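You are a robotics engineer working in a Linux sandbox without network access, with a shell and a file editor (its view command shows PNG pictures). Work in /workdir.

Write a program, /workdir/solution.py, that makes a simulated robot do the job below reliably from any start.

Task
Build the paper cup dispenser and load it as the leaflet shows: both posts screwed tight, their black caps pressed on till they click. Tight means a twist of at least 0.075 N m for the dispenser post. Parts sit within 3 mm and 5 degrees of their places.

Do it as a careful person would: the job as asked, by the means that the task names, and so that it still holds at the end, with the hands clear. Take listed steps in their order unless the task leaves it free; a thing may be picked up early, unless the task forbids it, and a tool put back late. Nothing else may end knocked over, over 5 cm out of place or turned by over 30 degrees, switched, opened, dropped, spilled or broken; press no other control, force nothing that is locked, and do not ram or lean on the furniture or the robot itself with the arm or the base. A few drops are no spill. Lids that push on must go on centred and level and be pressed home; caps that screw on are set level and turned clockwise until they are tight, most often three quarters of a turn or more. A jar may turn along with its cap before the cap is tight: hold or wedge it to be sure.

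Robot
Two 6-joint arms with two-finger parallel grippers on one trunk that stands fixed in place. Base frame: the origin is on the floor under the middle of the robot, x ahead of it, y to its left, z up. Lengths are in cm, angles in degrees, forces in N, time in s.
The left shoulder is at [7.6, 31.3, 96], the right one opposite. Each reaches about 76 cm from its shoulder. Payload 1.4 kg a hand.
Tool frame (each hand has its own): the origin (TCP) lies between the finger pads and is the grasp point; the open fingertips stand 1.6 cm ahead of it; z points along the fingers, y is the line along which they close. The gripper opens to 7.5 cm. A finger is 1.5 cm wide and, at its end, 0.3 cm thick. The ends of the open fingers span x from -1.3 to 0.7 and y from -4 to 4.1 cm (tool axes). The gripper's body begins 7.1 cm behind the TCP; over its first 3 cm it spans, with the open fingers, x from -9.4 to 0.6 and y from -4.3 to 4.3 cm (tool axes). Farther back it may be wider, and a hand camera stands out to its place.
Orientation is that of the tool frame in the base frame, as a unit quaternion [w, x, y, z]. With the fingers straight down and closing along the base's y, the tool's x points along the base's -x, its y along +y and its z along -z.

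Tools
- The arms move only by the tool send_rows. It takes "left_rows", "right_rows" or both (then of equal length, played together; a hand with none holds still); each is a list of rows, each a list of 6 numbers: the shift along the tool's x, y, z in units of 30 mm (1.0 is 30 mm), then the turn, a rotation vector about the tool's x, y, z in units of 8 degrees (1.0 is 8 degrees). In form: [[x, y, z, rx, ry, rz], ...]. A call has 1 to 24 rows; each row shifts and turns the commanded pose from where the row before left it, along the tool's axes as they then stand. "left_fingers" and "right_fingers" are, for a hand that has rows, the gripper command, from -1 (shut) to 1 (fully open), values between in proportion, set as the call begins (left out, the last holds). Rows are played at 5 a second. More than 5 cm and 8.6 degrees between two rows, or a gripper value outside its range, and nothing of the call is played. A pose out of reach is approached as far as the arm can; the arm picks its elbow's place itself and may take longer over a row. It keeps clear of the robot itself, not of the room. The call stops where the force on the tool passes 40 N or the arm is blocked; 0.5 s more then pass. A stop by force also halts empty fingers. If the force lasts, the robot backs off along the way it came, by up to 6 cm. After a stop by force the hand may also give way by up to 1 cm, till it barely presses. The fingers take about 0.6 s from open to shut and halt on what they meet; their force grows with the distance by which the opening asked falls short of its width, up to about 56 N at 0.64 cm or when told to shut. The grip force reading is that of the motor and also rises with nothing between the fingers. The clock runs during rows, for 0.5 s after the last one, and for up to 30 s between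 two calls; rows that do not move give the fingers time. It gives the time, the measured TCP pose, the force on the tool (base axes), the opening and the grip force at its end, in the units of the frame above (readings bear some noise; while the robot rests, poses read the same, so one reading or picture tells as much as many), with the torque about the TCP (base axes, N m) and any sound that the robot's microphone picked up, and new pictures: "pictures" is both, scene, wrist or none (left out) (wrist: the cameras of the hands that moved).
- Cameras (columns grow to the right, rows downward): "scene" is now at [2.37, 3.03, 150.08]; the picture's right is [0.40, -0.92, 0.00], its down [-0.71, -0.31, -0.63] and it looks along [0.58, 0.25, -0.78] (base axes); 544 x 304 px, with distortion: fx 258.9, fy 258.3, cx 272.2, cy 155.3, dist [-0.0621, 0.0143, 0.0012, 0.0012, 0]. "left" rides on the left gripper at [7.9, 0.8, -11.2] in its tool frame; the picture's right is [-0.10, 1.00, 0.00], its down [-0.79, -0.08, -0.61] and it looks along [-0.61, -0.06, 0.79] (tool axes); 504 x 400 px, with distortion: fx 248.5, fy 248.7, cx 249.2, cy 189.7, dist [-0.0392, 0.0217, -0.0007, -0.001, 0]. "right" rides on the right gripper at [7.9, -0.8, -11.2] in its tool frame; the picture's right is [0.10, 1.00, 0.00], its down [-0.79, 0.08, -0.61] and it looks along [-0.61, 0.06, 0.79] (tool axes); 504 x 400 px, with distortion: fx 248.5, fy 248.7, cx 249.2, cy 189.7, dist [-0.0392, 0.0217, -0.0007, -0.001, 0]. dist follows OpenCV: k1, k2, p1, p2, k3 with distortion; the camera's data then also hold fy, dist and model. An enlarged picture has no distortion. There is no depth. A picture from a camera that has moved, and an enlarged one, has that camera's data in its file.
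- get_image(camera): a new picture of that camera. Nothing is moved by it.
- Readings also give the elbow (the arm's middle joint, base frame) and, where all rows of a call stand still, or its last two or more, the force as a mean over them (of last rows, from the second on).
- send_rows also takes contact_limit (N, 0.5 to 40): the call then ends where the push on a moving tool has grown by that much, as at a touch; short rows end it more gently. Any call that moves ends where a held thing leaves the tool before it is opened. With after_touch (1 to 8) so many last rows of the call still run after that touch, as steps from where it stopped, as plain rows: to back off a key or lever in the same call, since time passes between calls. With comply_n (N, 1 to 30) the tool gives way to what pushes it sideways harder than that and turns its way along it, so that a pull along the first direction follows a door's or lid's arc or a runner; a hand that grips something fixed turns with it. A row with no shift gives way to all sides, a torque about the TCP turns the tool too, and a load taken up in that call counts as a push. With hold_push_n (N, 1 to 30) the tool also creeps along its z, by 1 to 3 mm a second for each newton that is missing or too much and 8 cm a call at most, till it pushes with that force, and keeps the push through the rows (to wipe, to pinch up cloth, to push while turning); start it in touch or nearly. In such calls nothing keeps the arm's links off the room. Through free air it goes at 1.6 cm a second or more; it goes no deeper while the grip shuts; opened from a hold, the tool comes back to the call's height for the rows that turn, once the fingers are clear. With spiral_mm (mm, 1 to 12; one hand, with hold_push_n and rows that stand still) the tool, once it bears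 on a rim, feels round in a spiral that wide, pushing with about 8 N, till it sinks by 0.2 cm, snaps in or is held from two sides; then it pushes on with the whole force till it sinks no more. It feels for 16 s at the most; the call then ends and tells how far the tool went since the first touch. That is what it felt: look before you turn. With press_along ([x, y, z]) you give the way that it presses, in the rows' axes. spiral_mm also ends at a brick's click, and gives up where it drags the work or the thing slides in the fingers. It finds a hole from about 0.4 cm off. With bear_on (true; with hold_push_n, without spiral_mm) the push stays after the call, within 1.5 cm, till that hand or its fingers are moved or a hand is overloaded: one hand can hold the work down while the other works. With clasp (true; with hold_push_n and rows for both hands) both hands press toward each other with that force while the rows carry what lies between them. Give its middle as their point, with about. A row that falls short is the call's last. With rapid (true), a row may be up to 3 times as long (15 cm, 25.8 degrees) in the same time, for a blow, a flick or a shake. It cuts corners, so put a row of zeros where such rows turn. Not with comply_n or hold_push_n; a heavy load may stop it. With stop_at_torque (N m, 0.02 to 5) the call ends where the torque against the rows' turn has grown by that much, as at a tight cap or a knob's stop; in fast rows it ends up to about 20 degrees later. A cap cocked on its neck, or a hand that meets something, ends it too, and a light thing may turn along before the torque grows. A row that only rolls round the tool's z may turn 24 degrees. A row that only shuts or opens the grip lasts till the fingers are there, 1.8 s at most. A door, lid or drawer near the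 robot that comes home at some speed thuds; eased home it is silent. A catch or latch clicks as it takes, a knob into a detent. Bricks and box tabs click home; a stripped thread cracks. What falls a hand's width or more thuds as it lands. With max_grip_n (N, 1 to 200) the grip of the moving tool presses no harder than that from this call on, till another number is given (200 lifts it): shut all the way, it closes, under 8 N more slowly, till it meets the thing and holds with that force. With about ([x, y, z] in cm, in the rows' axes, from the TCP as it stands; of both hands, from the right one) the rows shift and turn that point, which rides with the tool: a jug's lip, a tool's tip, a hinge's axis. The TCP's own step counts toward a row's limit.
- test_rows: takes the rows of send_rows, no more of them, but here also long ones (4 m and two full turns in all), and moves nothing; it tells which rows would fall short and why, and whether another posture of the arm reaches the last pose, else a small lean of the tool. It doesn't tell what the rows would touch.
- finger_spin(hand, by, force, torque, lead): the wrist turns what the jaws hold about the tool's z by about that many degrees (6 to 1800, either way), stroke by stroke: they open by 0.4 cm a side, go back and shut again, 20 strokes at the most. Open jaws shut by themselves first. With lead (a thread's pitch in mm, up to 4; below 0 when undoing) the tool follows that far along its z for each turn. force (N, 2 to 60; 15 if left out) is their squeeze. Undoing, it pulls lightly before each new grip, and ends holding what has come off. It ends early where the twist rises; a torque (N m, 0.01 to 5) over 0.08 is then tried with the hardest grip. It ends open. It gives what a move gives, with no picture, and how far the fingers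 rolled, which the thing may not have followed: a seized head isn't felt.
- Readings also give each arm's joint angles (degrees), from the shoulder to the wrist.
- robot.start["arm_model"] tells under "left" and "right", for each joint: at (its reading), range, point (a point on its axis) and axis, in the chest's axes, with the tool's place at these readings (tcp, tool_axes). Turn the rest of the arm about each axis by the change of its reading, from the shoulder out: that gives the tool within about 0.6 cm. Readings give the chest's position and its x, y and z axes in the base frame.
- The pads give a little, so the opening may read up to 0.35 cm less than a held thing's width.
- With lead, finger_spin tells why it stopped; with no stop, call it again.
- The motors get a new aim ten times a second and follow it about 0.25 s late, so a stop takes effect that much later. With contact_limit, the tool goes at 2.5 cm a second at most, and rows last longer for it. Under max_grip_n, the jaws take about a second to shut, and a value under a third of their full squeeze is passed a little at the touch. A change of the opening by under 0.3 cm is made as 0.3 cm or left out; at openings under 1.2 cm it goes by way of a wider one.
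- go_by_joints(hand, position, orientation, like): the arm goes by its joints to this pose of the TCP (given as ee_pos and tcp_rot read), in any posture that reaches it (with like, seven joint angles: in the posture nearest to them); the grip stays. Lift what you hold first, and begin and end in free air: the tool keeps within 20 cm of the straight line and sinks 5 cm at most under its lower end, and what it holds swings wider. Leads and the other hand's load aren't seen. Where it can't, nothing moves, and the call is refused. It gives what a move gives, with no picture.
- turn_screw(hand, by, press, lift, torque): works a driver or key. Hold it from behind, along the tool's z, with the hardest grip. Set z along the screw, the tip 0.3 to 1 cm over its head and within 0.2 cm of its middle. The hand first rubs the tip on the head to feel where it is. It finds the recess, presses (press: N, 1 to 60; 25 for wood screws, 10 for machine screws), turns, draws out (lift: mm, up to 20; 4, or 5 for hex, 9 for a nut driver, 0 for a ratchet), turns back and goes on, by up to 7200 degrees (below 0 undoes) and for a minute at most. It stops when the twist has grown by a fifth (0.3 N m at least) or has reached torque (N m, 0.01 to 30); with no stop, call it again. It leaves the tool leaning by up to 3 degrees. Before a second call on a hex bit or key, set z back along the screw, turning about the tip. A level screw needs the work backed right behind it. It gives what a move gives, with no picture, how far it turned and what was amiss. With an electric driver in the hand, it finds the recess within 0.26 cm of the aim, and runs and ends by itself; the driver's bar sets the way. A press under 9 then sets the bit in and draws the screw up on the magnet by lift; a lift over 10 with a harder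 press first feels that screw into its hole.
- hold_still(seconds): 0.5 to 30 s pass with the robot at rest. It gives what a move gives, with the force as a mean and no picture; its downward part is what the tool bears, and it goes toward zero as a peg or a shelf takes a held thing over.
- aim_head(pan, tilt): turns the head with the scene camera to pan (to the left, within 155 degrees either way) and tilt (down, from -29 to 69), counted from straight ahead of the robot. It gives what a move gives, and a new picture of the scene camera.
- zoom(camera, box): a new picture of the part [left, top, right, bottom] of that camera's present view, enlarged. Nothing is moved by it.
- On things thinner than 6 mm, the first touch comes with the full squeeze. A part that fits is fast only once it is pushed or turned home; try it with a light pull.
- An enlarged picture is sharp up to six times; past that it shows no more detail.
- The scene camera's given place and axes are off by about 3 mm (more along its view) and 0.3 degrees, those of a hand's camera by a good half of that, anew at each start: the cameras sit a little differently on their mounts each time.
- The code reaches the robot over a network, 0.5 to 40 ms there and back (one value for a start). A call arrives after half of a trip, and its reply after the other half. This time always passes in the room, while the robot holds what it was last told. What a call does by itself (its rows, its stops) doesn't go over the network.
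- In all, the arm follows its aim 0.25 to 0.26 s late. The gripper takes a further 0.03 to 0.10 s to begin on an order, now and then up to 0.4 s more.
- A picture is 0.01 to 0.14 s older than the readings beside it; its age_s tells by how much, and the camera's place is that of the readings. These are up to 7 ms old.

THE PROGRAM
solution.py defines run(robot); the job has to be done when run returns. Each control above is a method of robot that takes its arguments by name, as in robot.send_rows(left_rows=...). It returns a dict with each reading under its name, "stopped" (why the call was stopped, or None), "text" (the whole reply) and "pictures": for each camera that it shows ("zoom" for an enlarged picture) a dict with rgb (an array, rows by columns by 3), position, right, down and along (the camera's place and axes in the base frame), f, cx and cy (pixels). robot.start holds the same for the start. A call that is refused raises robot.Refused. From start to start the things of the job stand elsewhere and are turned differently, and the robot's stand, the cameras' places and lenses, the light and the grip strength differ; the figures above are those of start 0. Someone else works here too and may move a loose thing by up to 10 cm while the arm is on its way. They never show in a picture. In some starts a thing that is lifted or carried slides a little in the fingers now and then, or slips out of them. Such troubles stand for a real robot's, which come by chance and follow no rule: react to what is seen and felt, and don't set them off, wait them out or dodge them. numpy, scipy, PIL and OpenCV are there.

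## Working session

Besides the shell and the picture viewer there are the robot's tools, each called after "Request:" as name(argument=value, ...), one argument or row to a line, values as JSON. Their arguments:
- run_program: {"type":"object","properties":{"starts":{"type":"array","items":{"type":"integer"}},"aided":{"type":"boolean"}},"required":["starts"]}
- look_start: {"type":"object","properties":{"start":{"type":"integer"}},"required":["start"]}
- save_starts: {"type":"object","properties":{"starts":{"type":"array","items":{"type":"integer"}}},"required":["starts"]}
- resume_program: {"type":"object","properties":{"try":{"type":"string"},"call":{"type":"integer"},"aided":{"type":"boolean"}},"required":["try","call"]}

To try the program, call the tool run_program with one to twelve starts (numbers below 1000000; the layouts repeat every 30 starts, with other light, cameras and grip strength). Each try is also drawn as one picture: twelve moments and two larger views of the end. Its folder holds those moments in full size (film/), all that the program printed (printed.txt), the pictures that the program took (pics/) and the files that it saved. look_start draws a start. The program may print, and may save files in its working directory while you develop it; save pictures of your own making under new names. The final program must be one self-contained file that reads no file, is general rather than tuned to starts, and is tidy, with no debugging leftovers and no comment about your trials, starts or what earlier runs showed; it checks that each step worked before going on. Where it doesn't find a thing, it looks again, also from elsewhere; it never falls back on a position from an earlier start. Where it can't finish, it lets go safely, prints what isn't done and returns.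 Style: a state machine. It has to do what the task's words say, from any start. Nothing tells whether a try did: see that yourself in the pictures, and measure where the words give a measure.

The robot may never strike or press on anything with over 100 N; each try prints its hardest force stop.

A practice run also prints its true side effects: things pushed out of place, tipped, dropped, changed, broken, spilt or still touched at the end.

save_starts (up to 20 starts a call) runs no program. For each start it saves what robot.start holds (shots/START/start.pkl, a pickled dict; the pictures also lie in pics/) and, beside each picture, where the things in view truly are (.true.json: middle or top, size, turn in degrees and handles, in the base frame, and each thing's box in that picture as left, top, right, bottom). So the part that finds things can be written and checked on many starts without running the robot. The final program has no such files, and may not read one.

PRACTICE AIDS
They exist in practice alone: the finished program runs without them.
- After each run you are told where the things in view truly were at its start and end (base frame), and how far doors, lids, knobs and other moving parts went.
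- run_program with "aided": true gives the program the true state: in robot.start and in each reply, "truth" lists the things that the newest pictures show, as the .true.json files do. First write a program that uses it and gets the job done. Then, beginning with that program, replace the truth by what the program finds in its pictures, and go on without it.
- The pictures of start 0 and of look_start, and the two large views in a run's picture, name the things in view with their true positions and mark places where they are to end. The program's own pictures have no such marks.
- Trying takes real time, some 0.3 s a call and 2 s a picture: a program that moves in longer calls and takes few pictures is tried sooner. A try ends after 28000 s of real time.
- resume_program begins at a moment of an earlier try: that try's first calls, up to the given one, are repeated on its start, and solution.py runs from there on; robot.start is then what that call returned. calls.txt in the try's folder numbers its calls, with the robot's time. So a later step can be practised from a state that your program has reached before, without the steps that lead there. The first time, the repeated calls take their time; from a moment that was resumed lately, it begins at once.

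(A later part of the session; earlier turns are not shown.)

```bash
cd /workdir && ls -la . src dev && wc -l src/*.py dev/*.py && cat src/00_head.py src/10_geometry.py src/20_shapes.py src/25_parts.py
```

```text
.:
total 7916
drwxr-xr-x  8 agent agent    4096 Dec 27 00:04 .
drwxr-xr-x 22 root  root     4096 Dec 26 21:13 ..
drwxr-xr-x  3 agent agent    4096 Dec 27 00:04 dev
-rw-r--r--  1 agent agent 2219842 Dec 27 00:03 m.png
-rw-r--r--  1 agent agent 1650476 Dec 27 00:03 m0.png
-rw-r--r--  1 agent agent 2126887 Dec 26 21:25 m1.png
-rw-r--r--  1 agent agent 2058162 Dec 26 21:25 m2.png
drwxr-xr-x  2 agent agent    4096 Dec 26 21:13 pics
drwxr-xr-x 32 agent agent    4096 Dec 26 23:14 runs
drwxr-xr-x 32 agent agent    4096 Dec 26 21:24 shots
-rw-r--r--  1 agent agent      96 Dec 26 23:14 solution.py
drwxr-xr-x  2 agent agent    4096 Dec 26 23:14 src
drwxr-xr-x  3 agent agent    4096 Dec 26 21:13 start0
-rw-r--r--  1 agent agent     834 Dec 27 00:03 t.py
-rw-r--r--  1 agent agent    2816 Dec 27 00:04 t2.py

dev:
total 224
drwxr-xr-x 3 agent agent  4096 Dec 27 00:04 .
drwxr-xr-x 8 agent agent  4096 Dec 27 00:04 ..
drwxr-xr-x 2 agent agent  4096 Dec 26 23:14 __pycache__
-rw-r--r-- 1 agent agent  5606 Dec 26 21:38 base.py
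-rw-r--r-- 1 agent agent 26978 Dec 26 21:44 cal13.pkl
-rw-r--r-- 1 agent agent 70913 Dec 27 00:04 core.py
-rw-r--r-- 1 agent agent  4914 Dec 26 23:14 devjob.py
-rw-r--r-- 1 agent agent  3437 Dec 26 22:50 lab.py
-rw-r--r-- 1 agent agent 61572 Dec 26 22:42 layouts.pkl
-rw-r--r-- 1 agent agent  2150 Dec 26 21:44 old_dims.py
-rw-r--r-- 1 agent agent  1302 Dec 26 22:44 plantest.py
-rw-r--r-- 1 agent agent  1109 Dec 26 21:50 rec.py
-rw-r--r-- 1 agent agent   771 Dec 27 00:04 replay.py
-rw-r--r-- 1 agent agent  6372 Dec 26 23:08 skills.py
-rw-r--r-- 1 agent agent  2585 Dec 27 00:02 view.py

src:
total 96
drwxr-xr-x 2 agent agent  4096 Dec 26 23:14 .
drwxr-xr-x 8 agent agent  4096 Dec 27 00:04 ..
-rw-r--r-- 1 agent agent   348 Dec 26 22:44 00_head.py
-rw-r--r-- 1 agent agent  2605 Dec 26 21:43 10_geometry.py
-rw-r--r-- 1 agent agent  8909 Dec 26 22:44 20_shapes.py
-rw-r--r-- 1 agent agent  5450 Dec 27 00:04 25_parts.py
-rw-r--r-- 1 agent agent 12230 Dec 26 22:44 30_fit.py
-rw-r--r-- 1 agent agent  6053 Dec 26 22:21 40_kinematics.py
-rw-r--r-- 1 agent agent 14510 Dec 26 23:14 45_arm.py
-rw-r--r-- 1 agent agent 10274 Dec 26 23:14 50_planner.py
-rw-r--r-- 1 agent agent 10518 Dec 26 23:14 70_job.py
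    13 src/00_head.py
   112 src/10_geometry.py
   208 src/20_shapes.py
    95 src/25_parts.py
   232 src/30_fit.py
   122 src/40_kinematics.py
   280 src/45_arm.py
   181 src/50_planner.py
   250 src/70_job.py
    98 dev/base.py
  1509 dev/core.py
    75 dev/devjob.py
    63 dev/lab.py
    29 dev/old_dims.py
    19 dev/plantest.py
    15 dev/rec.py
    14 dev/replay.py
    79 dev/skills.py
    32 dev/view.py
  3426 total
"""Builds and loads the paper cup dispenser."""
import collections
import itertools
import math

import cv2
import numpy as np
from numpy.linalg import norm
from scipy import ndimage
from scipy.sparse.csgraph import dijkstra
from scipy.spatial import ConvexHull
from scipy.spatial.distance import cdist
from scipy.spatial.transform import Rotation
# ---------------------------------------------------------------- geometry
# Lengths are in cm and angles in degrees. A pose is a 4x4 matrix.


def vec(*values):
    return np.array(values, float)


def unit(v):
    return np.asarray(v, float) / max(norm(v), 1e-9)


def turn(rotvec):
    """Rotation matrix of a rotation vector."""
    return cv2.Rodrigues(np.radians(np.asarray(rotvec, float)))[0]


def rotvec(matrix):
    return Rotation.from_matrix(matrix).as_rotvec(degrees=True)


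def turn_x(angle):
    return turn((angle, 0, 0))


def turn_y(angle):
    return turn((0, angle, 0))


def turn_z(angle):
    return turn((0, 0, angle))


def swing(a, b):
    """The shortest rotation that takes direction a to direction b."""
    axis = np.cross(unit(a), unit(b))
    if norm(axis) < 1e-7:
        axis = np.cross(a, (0.6, 0.8, 0.0))
    return turn(unit(axis) * angle_between(a, b))


def angle_between(a, b):
    return math.degrees(math.acos(np.clip(unit(a) @ unit(b), -1, 1)))


def azimuth(v):
    return math.degrees(math.atan2(v[1], v[0]))


def heading(angle):
    return vec(math.cos(math.radians(angle)), math.sin(math.radians(angle)), 0)


def wrap(angle, period=360):
    return (angle + period / 2) % period - period / 2


def pose(position=(0, 0, 0), rotation=None):
    out = np.eye(4)
    out[:3, 3] = position
    if rotation is not None:
        out[:3, :3] = rotation
    return out


def inverse(p):
    return pose(-p[:3, :3].T @ p[:3, 3], p[:3, :3].T)


def apply(p, points):
    return np.asarray(points, float) @ p[:3, :3].T + p[:3, 3]


def shifted(p, offset):
    return pose(p[:3, 3] + offset, p[:3, :3])


def raised(p, height):
    return shifted(p, vec(0, 0, height))


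def twist(step):
    """Pose of a small step: shift, then rotation vector."""
    return pose(step[:3], turn(step[3:]))


def untwist(p):
    return np.r_[p[:3, 3], rotvec(p[:3, :3])]


def blend(a, b, share):
    delta = rotvec(a[:3, :3].T @ b[:3, :3])
    return pose(a[:3, 3] + share * (b[:3, 3] - a[:3, 3]), a[:3, :3] @ turn(share * delta))


def gap(a, b):
    """Distance and angle between two poses."""
    return norm(a[:3, 3] - b[:3, 3]), norm(rotvec(a[:3, :3].T @ b[:3, :3]))


def lean(p):
    """How far a pose's z axis is from upright."""
    return angle_between(p[:3, 2], UP)


UP = vec(0, 0, 1)
FINGERS_DOWN = np.diag([-1.0, 1.0, -1.0])


def tool_pose(position, bearing=0.0, tilt=0.0, bank=0.0):
    """Fingers down, the camera on the side opposite to bearing, tips tilted toward bearing."""
    return pose(position, turn_z(bearing) @ turn_y(-tilt) @ turn_x(bank) @ FINGERS_DOWN)
# ---------------------------------------------------------------- shapes
# A shape is a list of solids. Each solid tells how far points are from it and which edges
# it shows to an eye.

CELL = 0.025


def distance_grid(outlines, holes=(), border=1.5):
    """Signed distance to a plane figure on a grid, and the grid's origin."""
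    low = np.vstack(outlines).min(0) - border
    size = ((np.vstack(outlines).max(0) + border - low) / CELL).astype(int) + 1
    mask = np.zeros(size[::-1], np.uint8)
    for figures, value in ((outlines, 1), (holes, 0)):
        for figure in figures:
            cv2.fillPoly(mask, [np.round((figure - low) / CELL * 16).astype(np.int32)], value, shift=4)
    grid = ndimage.distance_transform_edt(1 - mask) - ndimage.distance_transform_edt(mask)
    return (grid * CELL).astype(np.float32), low


def grid_distance(grid, low, a, b):
    column, row = (a - low[0]) / CELL + 0.5, (b - low[1]) / CELL + 0.5
    c, r = np.clip(column, 0, grid.shape[1] - 1), np.clip(row, 0, grid.shape[0] - 1)
    return grid[r.astype(int), c.astype(int)] + np.hypot(column - c, row - r) * CELL


def circle(x, y, radius, start=0.0, end=360.0, count=48):
    a = np.radians(np.linspace(start, end, count, endpoint=end - start < 360))
    return np.c_[x + radius * np.cos(a), y + radius * np.sin(a)]


def along_outline(outline, z, spacing):
    """Evenly spaced points and tangents on a closed outline."""
    closed = np.vstack([outline, outline[:1]])
    sides = np.diff(closed, axis=0)
    length = np.r_[0, np.cumsum(norm(sides, axis=1))]
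    count = max(8, int(length[-1] / spacing))
    s = (np.arange(count) + 0.5) * length[-1] / count
    points = np.c_[np.interp(s, length, closed[:, 0]), np.interp(s, length, closed[:, 1]), np.full(count, z)]
    return points, np.c_[sides[np.searchsorted(length, s) - 1], np.zeros(count)]


class Lathe:
    """A solid of revolution. The profile lists (radius, z); edges are those of its corners that show."""

    def __init__(self, profile, edges=None, at=(0.0, 0.0), clear=False):
        self.profile, self.at, self.clear = np.array(profile, float), vec(*at, 0), clear
        self.rings = self.profile if edges is None else self.profile[list(edges)]
        self.rings = self.rings[self.rings[:, 0] > 0]
        self.grid, self.origin = distance_grid([self.profile, self.profile * (-1, 1)])
        radius = self.profile[:, 0].max()
        self.low = self.at + (-radius, -radius, self.profile[:, 1].min())
        self.high = self.at + (radius, radius, self.profile[:, 1].max())

    def distance(self, p):
        radius = np.hypot(p[..., 0] - self.at[0], p[..., 1] - self.at[1])
        return grid_distance(self.grid, self.origin, radius, p[..., 2])

    def edges(self, eye, spacing):
        for radius, z in self.rings:
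            a = np.linspace(0, 2 * np.pi, max(10, int(2 * np.pi * radius / spacing)), endpoint=False)
            yield (self.at + np.c_[radius * np.cos(a), radius * np.sin(a), np.full(len(a), z)],
                   np.c_[-np.sin(a), np.cos(a), np.zeros(len(a))])
        eye = eye - self.at
        for (r0, z0), (r1, z1) in zip(self.profile, self.profile[1:]):
            if z1 - z0 < 0.3 or min(r0, r1) <= 0:
                continue
            cosine = (r0 + (r1 - r0) / (z1 - z0) * (eye[2] - z0)) / max(norm(eye[:2]), 1e-6)
            if abs(cosine) >= 1:
                continue
            count = max(2, int((z1 - z0) / spacing))
            share = (np.arange(count)[:, None] + 0.5) / count
            for sign in (-1, 1):
                out = heading(azimuth(eye) + sign * math.degrees(math.acos(cosine)))
                line = (r1 - r0) * out + (z1 - z0) * UP
                yield self.at + r0 * out + z0 * UP + share * line, np.tile(line, (count, 1))


class Slab:
    """A flat figure with holes, between two heights."""
    clear = False

    def __init__(self, outline, holes, bottom, top):
        self.outlines, self.bottom, self.top = [outline] + list(holes), bottom, top
        self.grid, self.origin = distance_grid([outline], holes)
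        self.low, self.high = np.r_[outline.min(0), bottom], np.r_[outline.max(0), top]

    def distance(self, p):
        flat = grid_distance(self.grid, self.origin, p[..., 0], p[..., 1])
        upright = np.maximum(self.bottom - p[..., 2], p[..., 2] - self.top)
        return np.where((flat > 0) & (upright > 0), np.hypot(flat, upright), np.maximum(flat, upright))

    def edges(self, eye, spacing):
        for outline in self.outlines:
            for z in (self.bottom, self.top):
                yield along_outline(outline, z, spacing)


class Hull:
    """The convex hull of some points. It hides things and is in the way, but has no edges to fit."""
    clear = False

    def __init__(self, corners):
        self.corners = np.array(corners, float)
        self.planes = np.unique(ConvexHull(self.corners).equations.round(5), axis=0)
        self.low, self.high = self.corners.min(0), self.corners.max(0)

    def distance(self, p):
        return (p @ self.planes[:, :3].T + self.planes[:, 3]).max(-1)

    def edges(self, eye, spacing):
        return ()


class Balls:
    """Some spheres, given as rows of x, y, z and radius."""
    clear = False

    def __init__(self, balls):
        self.balls = balls
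        self.low, self.high = (balls[:, :3] - balls[:, 3:]).min(0), (balls[:, :3] + balls[:, 3:]).max(0)

    def distance(self, p):
        return (cdist(p.reshape(-1, 3), self.balls[:, :3]) - self.balls[:, 3]).min(1).reshape(p.shape[:-1])


def box(x, y, z):
    return Hull(list(itertools.product(x, y, z)))


def rounded_rectangle(length, width, radius):
    x, y = length / 2 - radius, width / 2 - radius
    corners = ((x, y, 0), (-x, y, 90), (-x, -y, 180), (x, -y, 270))
    return np.vstack([circle(cx, cy, radius, a, a + 90, 9) for cx, cy, a in corners])


def blocked(points, eye, solid, margin):
    """Which points the solid hides from the eye; all in the solid's own frame."""
    ray = eye - points
    length = norm(ray, axis=1)
    ray = ray / length[:, None]
    pad = max(margin, 0)
    safe = np.where(np.abs(ray) < 1e-6, 1e-6, ray)
    a, b = (solid.low - pad - points) / safe, (solid.high + pad - points) / safe
    enter = np.maximum(np.minimum(a, b).max(1), 0.03)
    leave = np.minimum(np.maximum(a, b).min(1), length)
    hit = np.flatnonzero(leave > enter)
    out = np.zeros(len(points), bool)
    if len(hit):
        t = enter[hit, None] + (leave - enter)[hit, None] * np.linspace(0.01, 1, 28) ** 1.5
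        out[hit] = (solid.distance(points[hit, None] + t[..., None] * ray[hit, None]) < margin).any(1)
    return out


class Body:
    """Something with a pose in its parent's frame, and perhaps a shape."""

    def __init__(self, name, local, shape=(), parent=None):
        self.name, self.local, self.shape, self.parent = name, local, shape, parent

    @property
    def pose(self):
        return self.local if self.parent is None else self.parent.pose @ self.local

    @property
    def position(self):
        return self.pose[:3, 3]

    def put(self, world, parent=None):
        self.parent = parent
        self.local = world.copy() if parent is None else inverse(parent.pose) @ world

    def basis(self):
        """The steps of the body that its terms in the filter stand for."""
        return np.eye(6)

    def correct(self, change):
        self.local = self.local @ twist(change)

    def corners(self, heights=None):
        """The corners of the box round the body, or round its stretch between two heights."""
        ranges = np.c_[np.min([s.low for s in self.shape], 0), np.max([s.high for s in self.shape], 0)]
        return apply(self.pose, list(itertools.product(ranges[0], ranges[1], heights or ranges[2])))

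    def rides_on(self, other):
        return self is other or (self.parent is not None and self.parent.rides_on(other))

    def distance(self, points):
        local = apply(inverse(self.pose), points)
        return np.min([solid.distance(local) for solid in self.shape], axis=0)

    def hides(self, points, eye, margin):
        back = inverse(self.pose)
        points, eye = apply(back, points), apply(back, eye)
        out = np.zeros(len(points), bool)
        for solid in self.shape:
            if not solid.clear:
                out |= blocked(points, eye, solid, margin)
        return out


def skin(shape, spacing):
    """Points spread over a shape's surface."""
    low, high = np.min([s.low for s in shape], 0), np.max([s.high for s in shape], 0)
    lines = [np.linspace(a, b, int((b - a) / 0.15) + 2) for a, b in zip(low, high)]
    grid = np.stack(np.meshgrid(*lines), -1).reshape(-1, 3)
    points = grid[np.abs(np.min([solid.distance(grid) for solid in shape], 0)) < 0.07]
    points = points[np.argsort(-norm(points - (low + high) / 2, axis=1))]
    return points[np.unique(np.floor(points / spacing), axis=0, return_index=True)[1]]
# ---------------------------------------------------------------- the parts
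# Each part has its origin in the middle of its underside as the leaflet has it, and z up.

TABLE = 73.0
POST_SPAN = 5.2
PAD, FINGERTIP = vec(0, 0, 0), vec(0.15, 0, 0.9)  # the points of the tool that take long and short things

Grasp = collections.namedtuple('Grasp', 'tool width opening cost')


def grasps(places, tilts, width, opening, point):
    """Grasps at some places on a part, each given as a position, a bearing and a cost."""
    return [Grasp(tool_pose(place, bearing, tilt) @ pose(-point), width, opening, cost + (tilt / 90) ** 2)
            for place, bearing, cost in places for tilt in tilts]


def round_grasps(costs, width, opening, point=PAD):
    return grasps([((0, 0, z), 0, cost) for z, cost in costs.items()], np.arange(-98, 99, 7), width, opening, point)


def wall_grasps(radius, z, angles, width, cost):
    """Pinches of a ring's wall, with one finger inside it."""
    places = [(radius * heading(angle) + z * UP, angle + side, cost) for angle in angles for side in (-90, 90)]
    return grasps(places, np.arange(-14, 57, 7), width, width + 1.8, FINGERTIP)


def plate_grasps(bore):
    """Grasps by an ear or by the ring: deep ones for a plate on its supports, shallow ones for one that lies flat."""
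    out = []
    for z, cost in ((0.4, 0), (1.08, 1)):
        out += grasps([((-5, 0, z), 0, cost), ((5.2, 0, z), 0, cost + 0.3)], np.arange(-28, 57, 7), 2.6, 4.6, FINGERTIP)
        out += wall_grasps((bore + 3.6) / 2, z, (50, 70, 90, 110, 130), 3.6 - bore, cost + 0.8)
    return out


def ring_plate(bore, hole):
    ear, ring = 1.3, 3.6
    neck = math.degrees(math.asin(ear / ring))
    half = np.vstack([circle(POST_SPAN, 0, ear, -90, 90, 17), circle(0, 0, ring, neck, 180 - neck, 33)])
    holes = [circle(0, 0, bore, count=72), circle(POST_SPAN, 0, hole), circle(-POST_SPAN, 0, hole)]
    return [Slab(np.vstack([half, -half]), holes, 0, 0.8)]


def stud(x):
    return Lathe([(0, 1.2), (0.3, 1.2), (0.3, 2.22), (0, 2.3)], at=(x, 0))


class Kind:
    """A kind of part: its shape, how it may be held, and how it goes onto the dispenser.

    Heights are those of the part's origin over the foot's: meets where it first touches the dispenser,
    caught where it is past all rims and can't fall off, released where the hand may let go at the highest,
    and seat where it ends.
    """

    def __init__(self, name, shape, holds=(), force=0, meets=0.0, caught=0.0, released=None, seat=0.0, flips=False):
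        self.name, self.shape, self.grasps, self.force = name, shape, holds, force
        self.meets, self.caught, self.released, self.seat = meets, caught, released or seat, seat
        self.round = isinstance(shape[0], Lathe)
        self.height = max(solid.high[2] for solid in shape)
        self.radius = shape[0].high[1]
        self.turns = [pose(rotation=turn_z(angle)) for angle in range(0, 360, 10 if self.round else 180)]
        self.sides = [pose()] + ([pose((0, 0, self.height), turn_x(180))] if flips else [])
        self.skin = skin(shape, 0.9) if holds else None


BOARD = Kind('board', [Slab(rounded_rectangle(22, 27, 0.2), [], 0, 0.8)])
FOOT = Kind('foot', [Slab(rounded_rectangle(15.2, 9.6, 2), [], 0, 1.2), stud(POST_SPAN), stud(-POST_SPAN)])
POST = Kind('post', [Lathe([(0, 0), (0.9, 0), (0.9, 7.2), (0.6, 7.2), (0.6, 16.4), (0.4, 16.4), (0.4, 18.6), (0, 18.6)])],
            round_grasps({8.6: 0.1, 10.4: 0, 12.2: 0, 13.7: 0.2, 15.2: 0.4}, 1.2, 3.6), force=35, meets=2.3, caught=1.9, released=1.6, seat=1.2)
BLUE_PLATE = Kind('blue plate', ring_plate(2.6, 0.7), plate_grasps(2.6), force=45, meets=19.8, caught=17.2, released=13.0, seat=8.2, flips=True)
COLLAR = Kind('collar', [Lathe([(2.3, 0), (2.55, 0), (2.55, 0.8), (3.05, 0.8), (3.05, 2.2), (2.8, 2.2), (2.8, 1.2), (2.3, 1.2)])],
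              round_grasps({1.9: 0}, 6.1, 7.5, FINGERTIP) + wall_grasps(2.9, 2.28, [90], 0.3, 0.5), force=20, meets=9.0, caught=8.55, seat=8.2)
TUBE = Kind('tube', [Lathe([(2.58, 0), (2.75, 0), (2.75, 10), (2.58, 10)], edges=(1, 2), clear=True)],
            round_grasps({5.5: 0.2, 7.0: 0, 8.2: 0, 9.0: 0.3}, 5.5, 7.5), force=20, meets=10.4, caught=9.8, seat=9.4, flips=True)
WHITE_PLATE = Kind('white plate', ring_plate(2.8, 0.47), plate_grasps(2.8), force=45, meets=19.8, caught=18.6, seat=17.8, flips=True)
CAP = Kind('cap', [Lathe([(0, 0), (0.85, 0), (0.85, 1.6), (0.5, 2), (0, 2)])],
           round_grasps({1.2: 0}, 1.7, 3.7, FINGERTIP), force=30, meets=19.8, caught=19.45, released=19.2, seat=18.6)
CUPS = Kind('cups', [Lathe([(0, 0), (1.65, 0), (2.25, 4.3), (2.42, 4.3), (2.42, 11.2), (2.2, 11.2), (1.6, 7), (0, 7)], edges=(1, 3, 4, 5))],
            round_grasps({7.0: 0.6, 8.6: 0.3, 10.0: 0}, 4.84, 7.2), force=12, meets=19.4, caught=14.6, released=14.5, seat=5.1)
LID = Kind('lid', [Lathe([(0, 0), (2.5, 0), (2.5, 0.7), (2.75, 0.7), (2.75, 1), (0.6, 1.3), (0.6, 1.8), (0.85, 1.8), (0.85, 2.8), (0, 2.8)],
                         edges=(1, 3, 4, 7, 8))],
           round_grasps({2.4: 0}, 1.7, 3.7, FINGERTIP), force=30, meets=19.4, caught=19.0, seat=18.7)


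class Part(Body):
    """A part of some kind. Its parent is None on the table, else the hand or the foot that carries it."""

    def __init__(self, kind, local):
        super().__init__(kind.name, local, kind.shape)
        self.kind = kind

    @property
    def middle(self):
        return apply(self.pose, (0, 0, self.kind.height / 2))
```

```bash
cd /workdir && cat src/30_fit.py
```

```text
# ---------------------------------------------------------------- fitting shapes to pictures


class Picture:
    """An undistorted picture and the body of the camera that took it."""

    def __init__(self, data, camera, blockers=()):
        self.rgb, self.f, self.centre = data['rgb'], data['f'], vec(data['cx'], data['cy']) - 0.5
        self.camera, self.blockers = camera, list(blockers)
        self.size = vec(self.rgb.shape[1], self.rgb.shape[0])
        level = max(float(np.percentile(self.rgb[::4, ::4], 75)), 40.0)
        self.smooth = cv2.GaussianBlur(np.sqrt((self.rgb.astype(np.float32) + 6) / level) * 100, (0, 0), 0.9)
        self.noise = 0.15 + float(np.median(norm(np.diff(self.smooth[::5], axis=1), axis=2)))

    def project(self, points):
        local = apply(inverse(self.camera.pose), points)
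        return local[..., :2] / np.maximum(local[..., 2:], 0.5) * self.f + self.centre

    def ray(self, pixels):
        flat = (np.asarray(pixels, float) - self.centre) / self.f
        return np.concatenate([flat, np.ones_like(flat[..., :1])], -1) @ self.camera.pose[:3, :3].T

    def on_level(self, pixels, z):
        """Where the rays through these pixels meet the level z."""
        eye, ray = self.camera.position, self.ray(pixels)
        return eye + ray * ((z - eye[2]) / ray[..., 2:])

    def inside(self, pixels, border=3):
        return ((pixels > border) & (pixels < self.size - 1 - border)).all(-1)

    def sample(self, image, pixels):
        pixels = pixels.astype(np.float32)
        return cv2.remap(image, pixels[..., 0], pixels[..., 1], cv2.INTER_LINEAR, borderMode=cv2.BORDER_REPLICATE)


class Outline:
    """The edge points of one body that one picture should show."""

    def __init__(self, picture, body, others=(), pitch=7.0):
        self.picture, self.body = picture, body
        place, camera = body.pose, picture.camera.pose
        eye = camera[:3, 3]
        middle = apply(place, (body.shape[0].low + body.shape[0].high) / 2)
        spacing = np.clip(pitch * norm(middle - eye) / picture.f, 0.08, 1.5)
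        curves = [c for solid in body.shape for c in solid.edges(apply(inverse(place), eye), spacing)]
        points = apply(place, np.vstack([c[0] for c in curves]))
        tangents = np.vstack([c[1] for c in curves]) @ place[:3, :3].T
        keep = np.flatnonzero(picture.inside(picture.project(points)) & ((points - eye) @ camera[:3, 2] > 2))
        keep = keep[~body.hides(points[keep], eye, -0.03)]
        for other in others:
            if other is not body:
                keep = keep[~other.hides(points[keep], eye, -0.03)]
        for other in picture.blockers:
            keep = keep[~other.hides(points[keep], eye, 0.25)]
        self.curve = np.concatenate([np.full(len(c[0]), i) for i, c in enumerate(curves)])[keep]
        self.points, tangents = points[keep], tangents[keep]
        self.pixels = picture.project(self.points)
        along = picture.project(self.points + 0.01 * tangents / norm(tangents, axis=1)[:, None]) - self.pixels
        self.along = along / np.maximum(norm(along, axis=1), 1e-9)[:, None]
        self.across = self.along[:, ::-1] * (1, -1)
        local = apply(inverse(camera), self.points)
        self.scale = picture.f / local[:, 2]
        pull = np.c_[self.across, -(self.across * local[:, :2]).sum(1) / local[:, 2]]
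        self.pull = (pull * self.scale[:, None]) @ camera[:3, :3].T

    def __len__(self):
        return len(self.points)

    def jacobian(self, body):
        """Pixels that each point moves across its edge for a step of the body, in the body's axes."""
        sign = int(self.body.rides_on(body)) - int(self.picture.camera.rides_on(body))
        place = body.pose
        moment = np.radians(np.cross(self.points - place[:3, 3], self.pull))
        return sign * np.c_[self.pull @ place[:3, :3], moment @ place[:3, :3]]

    def strength(self, reach):
        """Edge strength, from 0 to 1, at whole pixel steps across each point."""
        steps = np.arange(-reach - 1, reach + 2)[None, :, None]
        grid = self.pixels[:, None] + steps * self.across[:, None]
        rows = [self.picture.sample(self.picture.smooth, grid + k * self.along[:, None]) for k in (-2.5, 0, 2.5)]
        mean = (rows[0] + rows[1] + rows[2]) / 3
        slope = norm(mean[:, 2:] - mean[:, :-2], axis=2) / 2
        slope = np.maximum(slope - norm(rows[2] - rows[0], axis=2)[:, 1:-1] / 8, 0)
        return slope * self.picture.inside(grid[:, 1:-1], 1) / self.picture.noise

    def candidates(self, reach, count):
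        """Offsets and weights of the strongest edges across each point."""
        slope = self.strength(reach)
        left, mid, right = slope[:, :-2], slope[:, 1:-1], slope[:, 2:]
        peaks = np.where((mid > left) & (mid >= right), mid, 0)
        best = np.argsort(-peaks, axis=1)[:, :count]
        left, mid, right, peaks = (np.take_along_axis(a, best, 1) for a in (left, mid, right, peaks))
        fine = np.clip(0.5 * (right - left) / np.maximum(2 * mid - left - right, 1e-6), -0.5, 0.5)
        peaks = np.maximum(peaks - 0.7, 0)
        return best + 1 - reach + fine, peaks / (peaks + 2.0)


def coarse_search(jacobian, start, offsets, weights, reach):
    """Looks, by sampling, for the step that puts most points on edges."""
    rng = np.random.default_rng(0)
    thin = slice(None, None, 1 + len(jacobian) // 500)
    jacobian, offsets, weights = jacobian[thin], offsets[thin], weights[thin]
    _, effect, ways = np.linalg.svd(jacobian, full_matrices=False)
    ways = ways[:max(1, (effect > 0.6 * math.sqrt(len(jacobian))).sum())]
    jacobian, start = (jacobian @ ways.T).astype(np.float32), ways @ start
    steps = np.arange(-reach, reach + 1)
    rows = np.arange(len(jacobian)) * len(steps)
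    seeds, spread, blur = -start[None], 1.15, max(reach / 9, 1.5)
    for count, kept in ((4000, 24), (2400, 12), (1500, 6), (1200, 1)):
        table = (weights[..., None] * np.exp(-0.5 * ((steps - offsets[..., None]) / blur) ** 2)).max(1)
        table = table - 0.5 * table.mean(1, keepdims=True)
        table[:, [0, -1]] = 0
        trials = seeds[np.arange(count) % len(seeds)] + spread * rng.standard_normal((count, len(start)))
        trials[:len(seeds)] = seeds
        moves = np.clip(np.rint(trials.astype(np.float32) @ jacobian.T).astype(int) + reach, 0, 2 * reach)
        score = table.ravel()[moves + rows].mean(1) - 0.002 * ((trials + start) ** 2).sum(1)
        seeds = trials[np.argsort(-score)[:kept]]
        spread, blur = spread * 0.36, max(blur * 0.62, 1.2)
    return seeds[0] @ ways


class Fit:
    """Moves the loose bodies until the edges of the parts lie on the edges in the pictures.

    root is a square root of the covariance of the loose bodies' poses, each in its own axes.
    """

    def __init__(self, pictures, parts, loose, root, others=(), search=True):
        self.pictures, self.parts, self.others = pictures, parts, list(parts) + [o for o in others if o not in parts]
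        self.loose, self.root = loose, root
        self.priors = [body.local.copy() for body in loose]
        self.state = np.zeros(root.shape[1])
        self.covariance = np.eye(len(self.state))
        self.outlines, self.support = [], np.zeros(0)
        for reach in ([None] if search else []) + [9, 5]:
            self.improve(reach)

    def improve(self, reach):
        outlines = [Outline(picture, part, self.others) for picture in self.pictures for part in self.parts]
        self.outlines = outlines = [o for o in outlines if len(o) > 3]
        if not outlines:
            return
        jacobian = np.vstack([np.hstack([o.jacobian(body) for body in self.loose]) for o in outlines]) @ self.root
        search = reach is None
        if search:
            reach = int(np.clip(2.8 * np.percentile(norm(jacobian, axis=1), 85), 9, 110))
        found = [o.candidates(reach, 3 + reach // 9) for o in outlines]
        offsets, weights = np.vstack([f[0] for f in found]), np.vstack([f[1] for f in found])
        scale = np.concatenate([o.scale for o in outlines])
        step = coarse_search(jacobian, self.state, offsets, weights, reach) if search else 0 * self.state
        floor = 0.6 + 0.012 * scale
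        for width in np.geomspace(max(reach / 22, 2.5) if reach > 5 else 1.2, 0.5, 9):
            spread = np.hypot(floor, width)
            miss = offsets - (jacobian @ step)[:, None]
            share = weights * np.exp(-0.5 * (miss / spread[:, None]) ** 2)
            self.support = share.max(1)
            share /= share.sum(1, keepdims=True) + 0.12
            trust = share.sum(1) / spread ** 2 * 0.4
            normal = (jacobian.T * trust) @ jacobian + np.eye(len(step))
            push = jacobian.T @ ((share * miss).sum(1) / spread ** 2 * 0.4) - self.state - step
            step = step + np.linalg.solve(normal, push)
        self.state, self.covariance = self.state + step, np.linalg.inv(normal)
        for body, prior, change in zip(self.loose, self.priors, (self.root @ self.state).reshape(-1, 6)):
            body.local = prior @ twist(change)

    def match(self, body=None):
        """Mean support, from 0 to 1, that the pictures give to a part's edges, and how many points show."""
        if not self.outlines:
            return 0.0, 0
        mine = np.concatenate([np.full(len(o), body in (None, o.body)) for o in self.outlines])
        return (float(self.support[mine].mean()) if mine.any() else 0.0), int(mine.sum())

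    def undo(self):
        for body, prior in zip(self.loose, self.priors):
            body.local = prior


class Belief:
    """A Kalman filter over the poses of all bodies: hands, cameras and parts."""
    JITTER = vec(0.008, 0.008, 0.008, 0.03, 0.03, 0.03)

    def __init__(self):
        self.slots, self.covariance = {}, np.zeros((0, 0))

    def reset(self, body, spread):
        """Forgets what was known of a body. spread is a covariance or a list of standard deviations."""
        if body not in self.slots:
            self.slots[body] = slice(len(self.covariance), len(self.covariance) + len(spread))
            self.covariance = np.pad(self.covariance, (0, len(spread)))
        self.scale(body, np.zeros(len(spread)))
        self.loosen(body, spread)

    def scale(self, body, factors):
        self.covariance[self.slots[body]] *= factors[:, None]
        self.covariance[:, self.slots[body]] *= factors

    def loosen(self, body, spread):
        slot = self.slots[body]
        self.covariance[slot, slot] += np.diag(np.square(spread)) if np.ndim(spread) == 1 else spread

    def mapping(self, bodies):
        out = np.zeros((len(bodies), 6, len(self.covariance)))
        for rows, body in zip(out, bodies):
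            rows[:, self.slots[body]] = body.basis()
        return out.reshape(6 * len(bodies), -1)

    def fit(self, pictures, parts, others=(), search=True):
        """Fits parts to pictures. The result counts only once it is accepted."""
        seen = list(parts) + [picture.camera for picture in pictures]
        loose = [body for body in self.slots if any(s.rides_on(body) for s in seen)]
        mapping = self.mapping(loose)
        variances, ways = np.linalg.eigh(mapping @ self.covariance @ mapping.T + np.diag(np.tile(self.JITTER, len(loose)) ** 2))
        fit = Fit(pictures, parts, loose, ways * np.sqrt(variances), others, search)
        fit.gain = self.covariance @ mapping.T @ ways / np.sqrt(variances)
        return fit

    def accept(self, fit):
        fit.undo()
        change = fit.gain @ fit.state
        self.covariance = self.covariance - fit.gain @ (np.eye(len(fit.state)) - fit.covariance) @ fit.gain.T
        for body, slot in self.slots.items():
            body.correct(change[slot])

    def doubt(self, body, other, point):
        """The covariance of a point's place on one body, as seen from another."""
        bodies = [b for b in self.slots if body.rides_on(b) != other.rides_on(b)]
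        rows = []
        for b in bodies:
            axes = b.pose[:3, :3]
            rows.append(np.c_[axes, np.radians(np.cross(axes.T, point - b.position)).T] * (1 if body.rides_on(b) else -1))
        mapping = np.hstack(rows) @ self.mapping(bodies)
        return mapping @ self.covariance @ mapping.T
```

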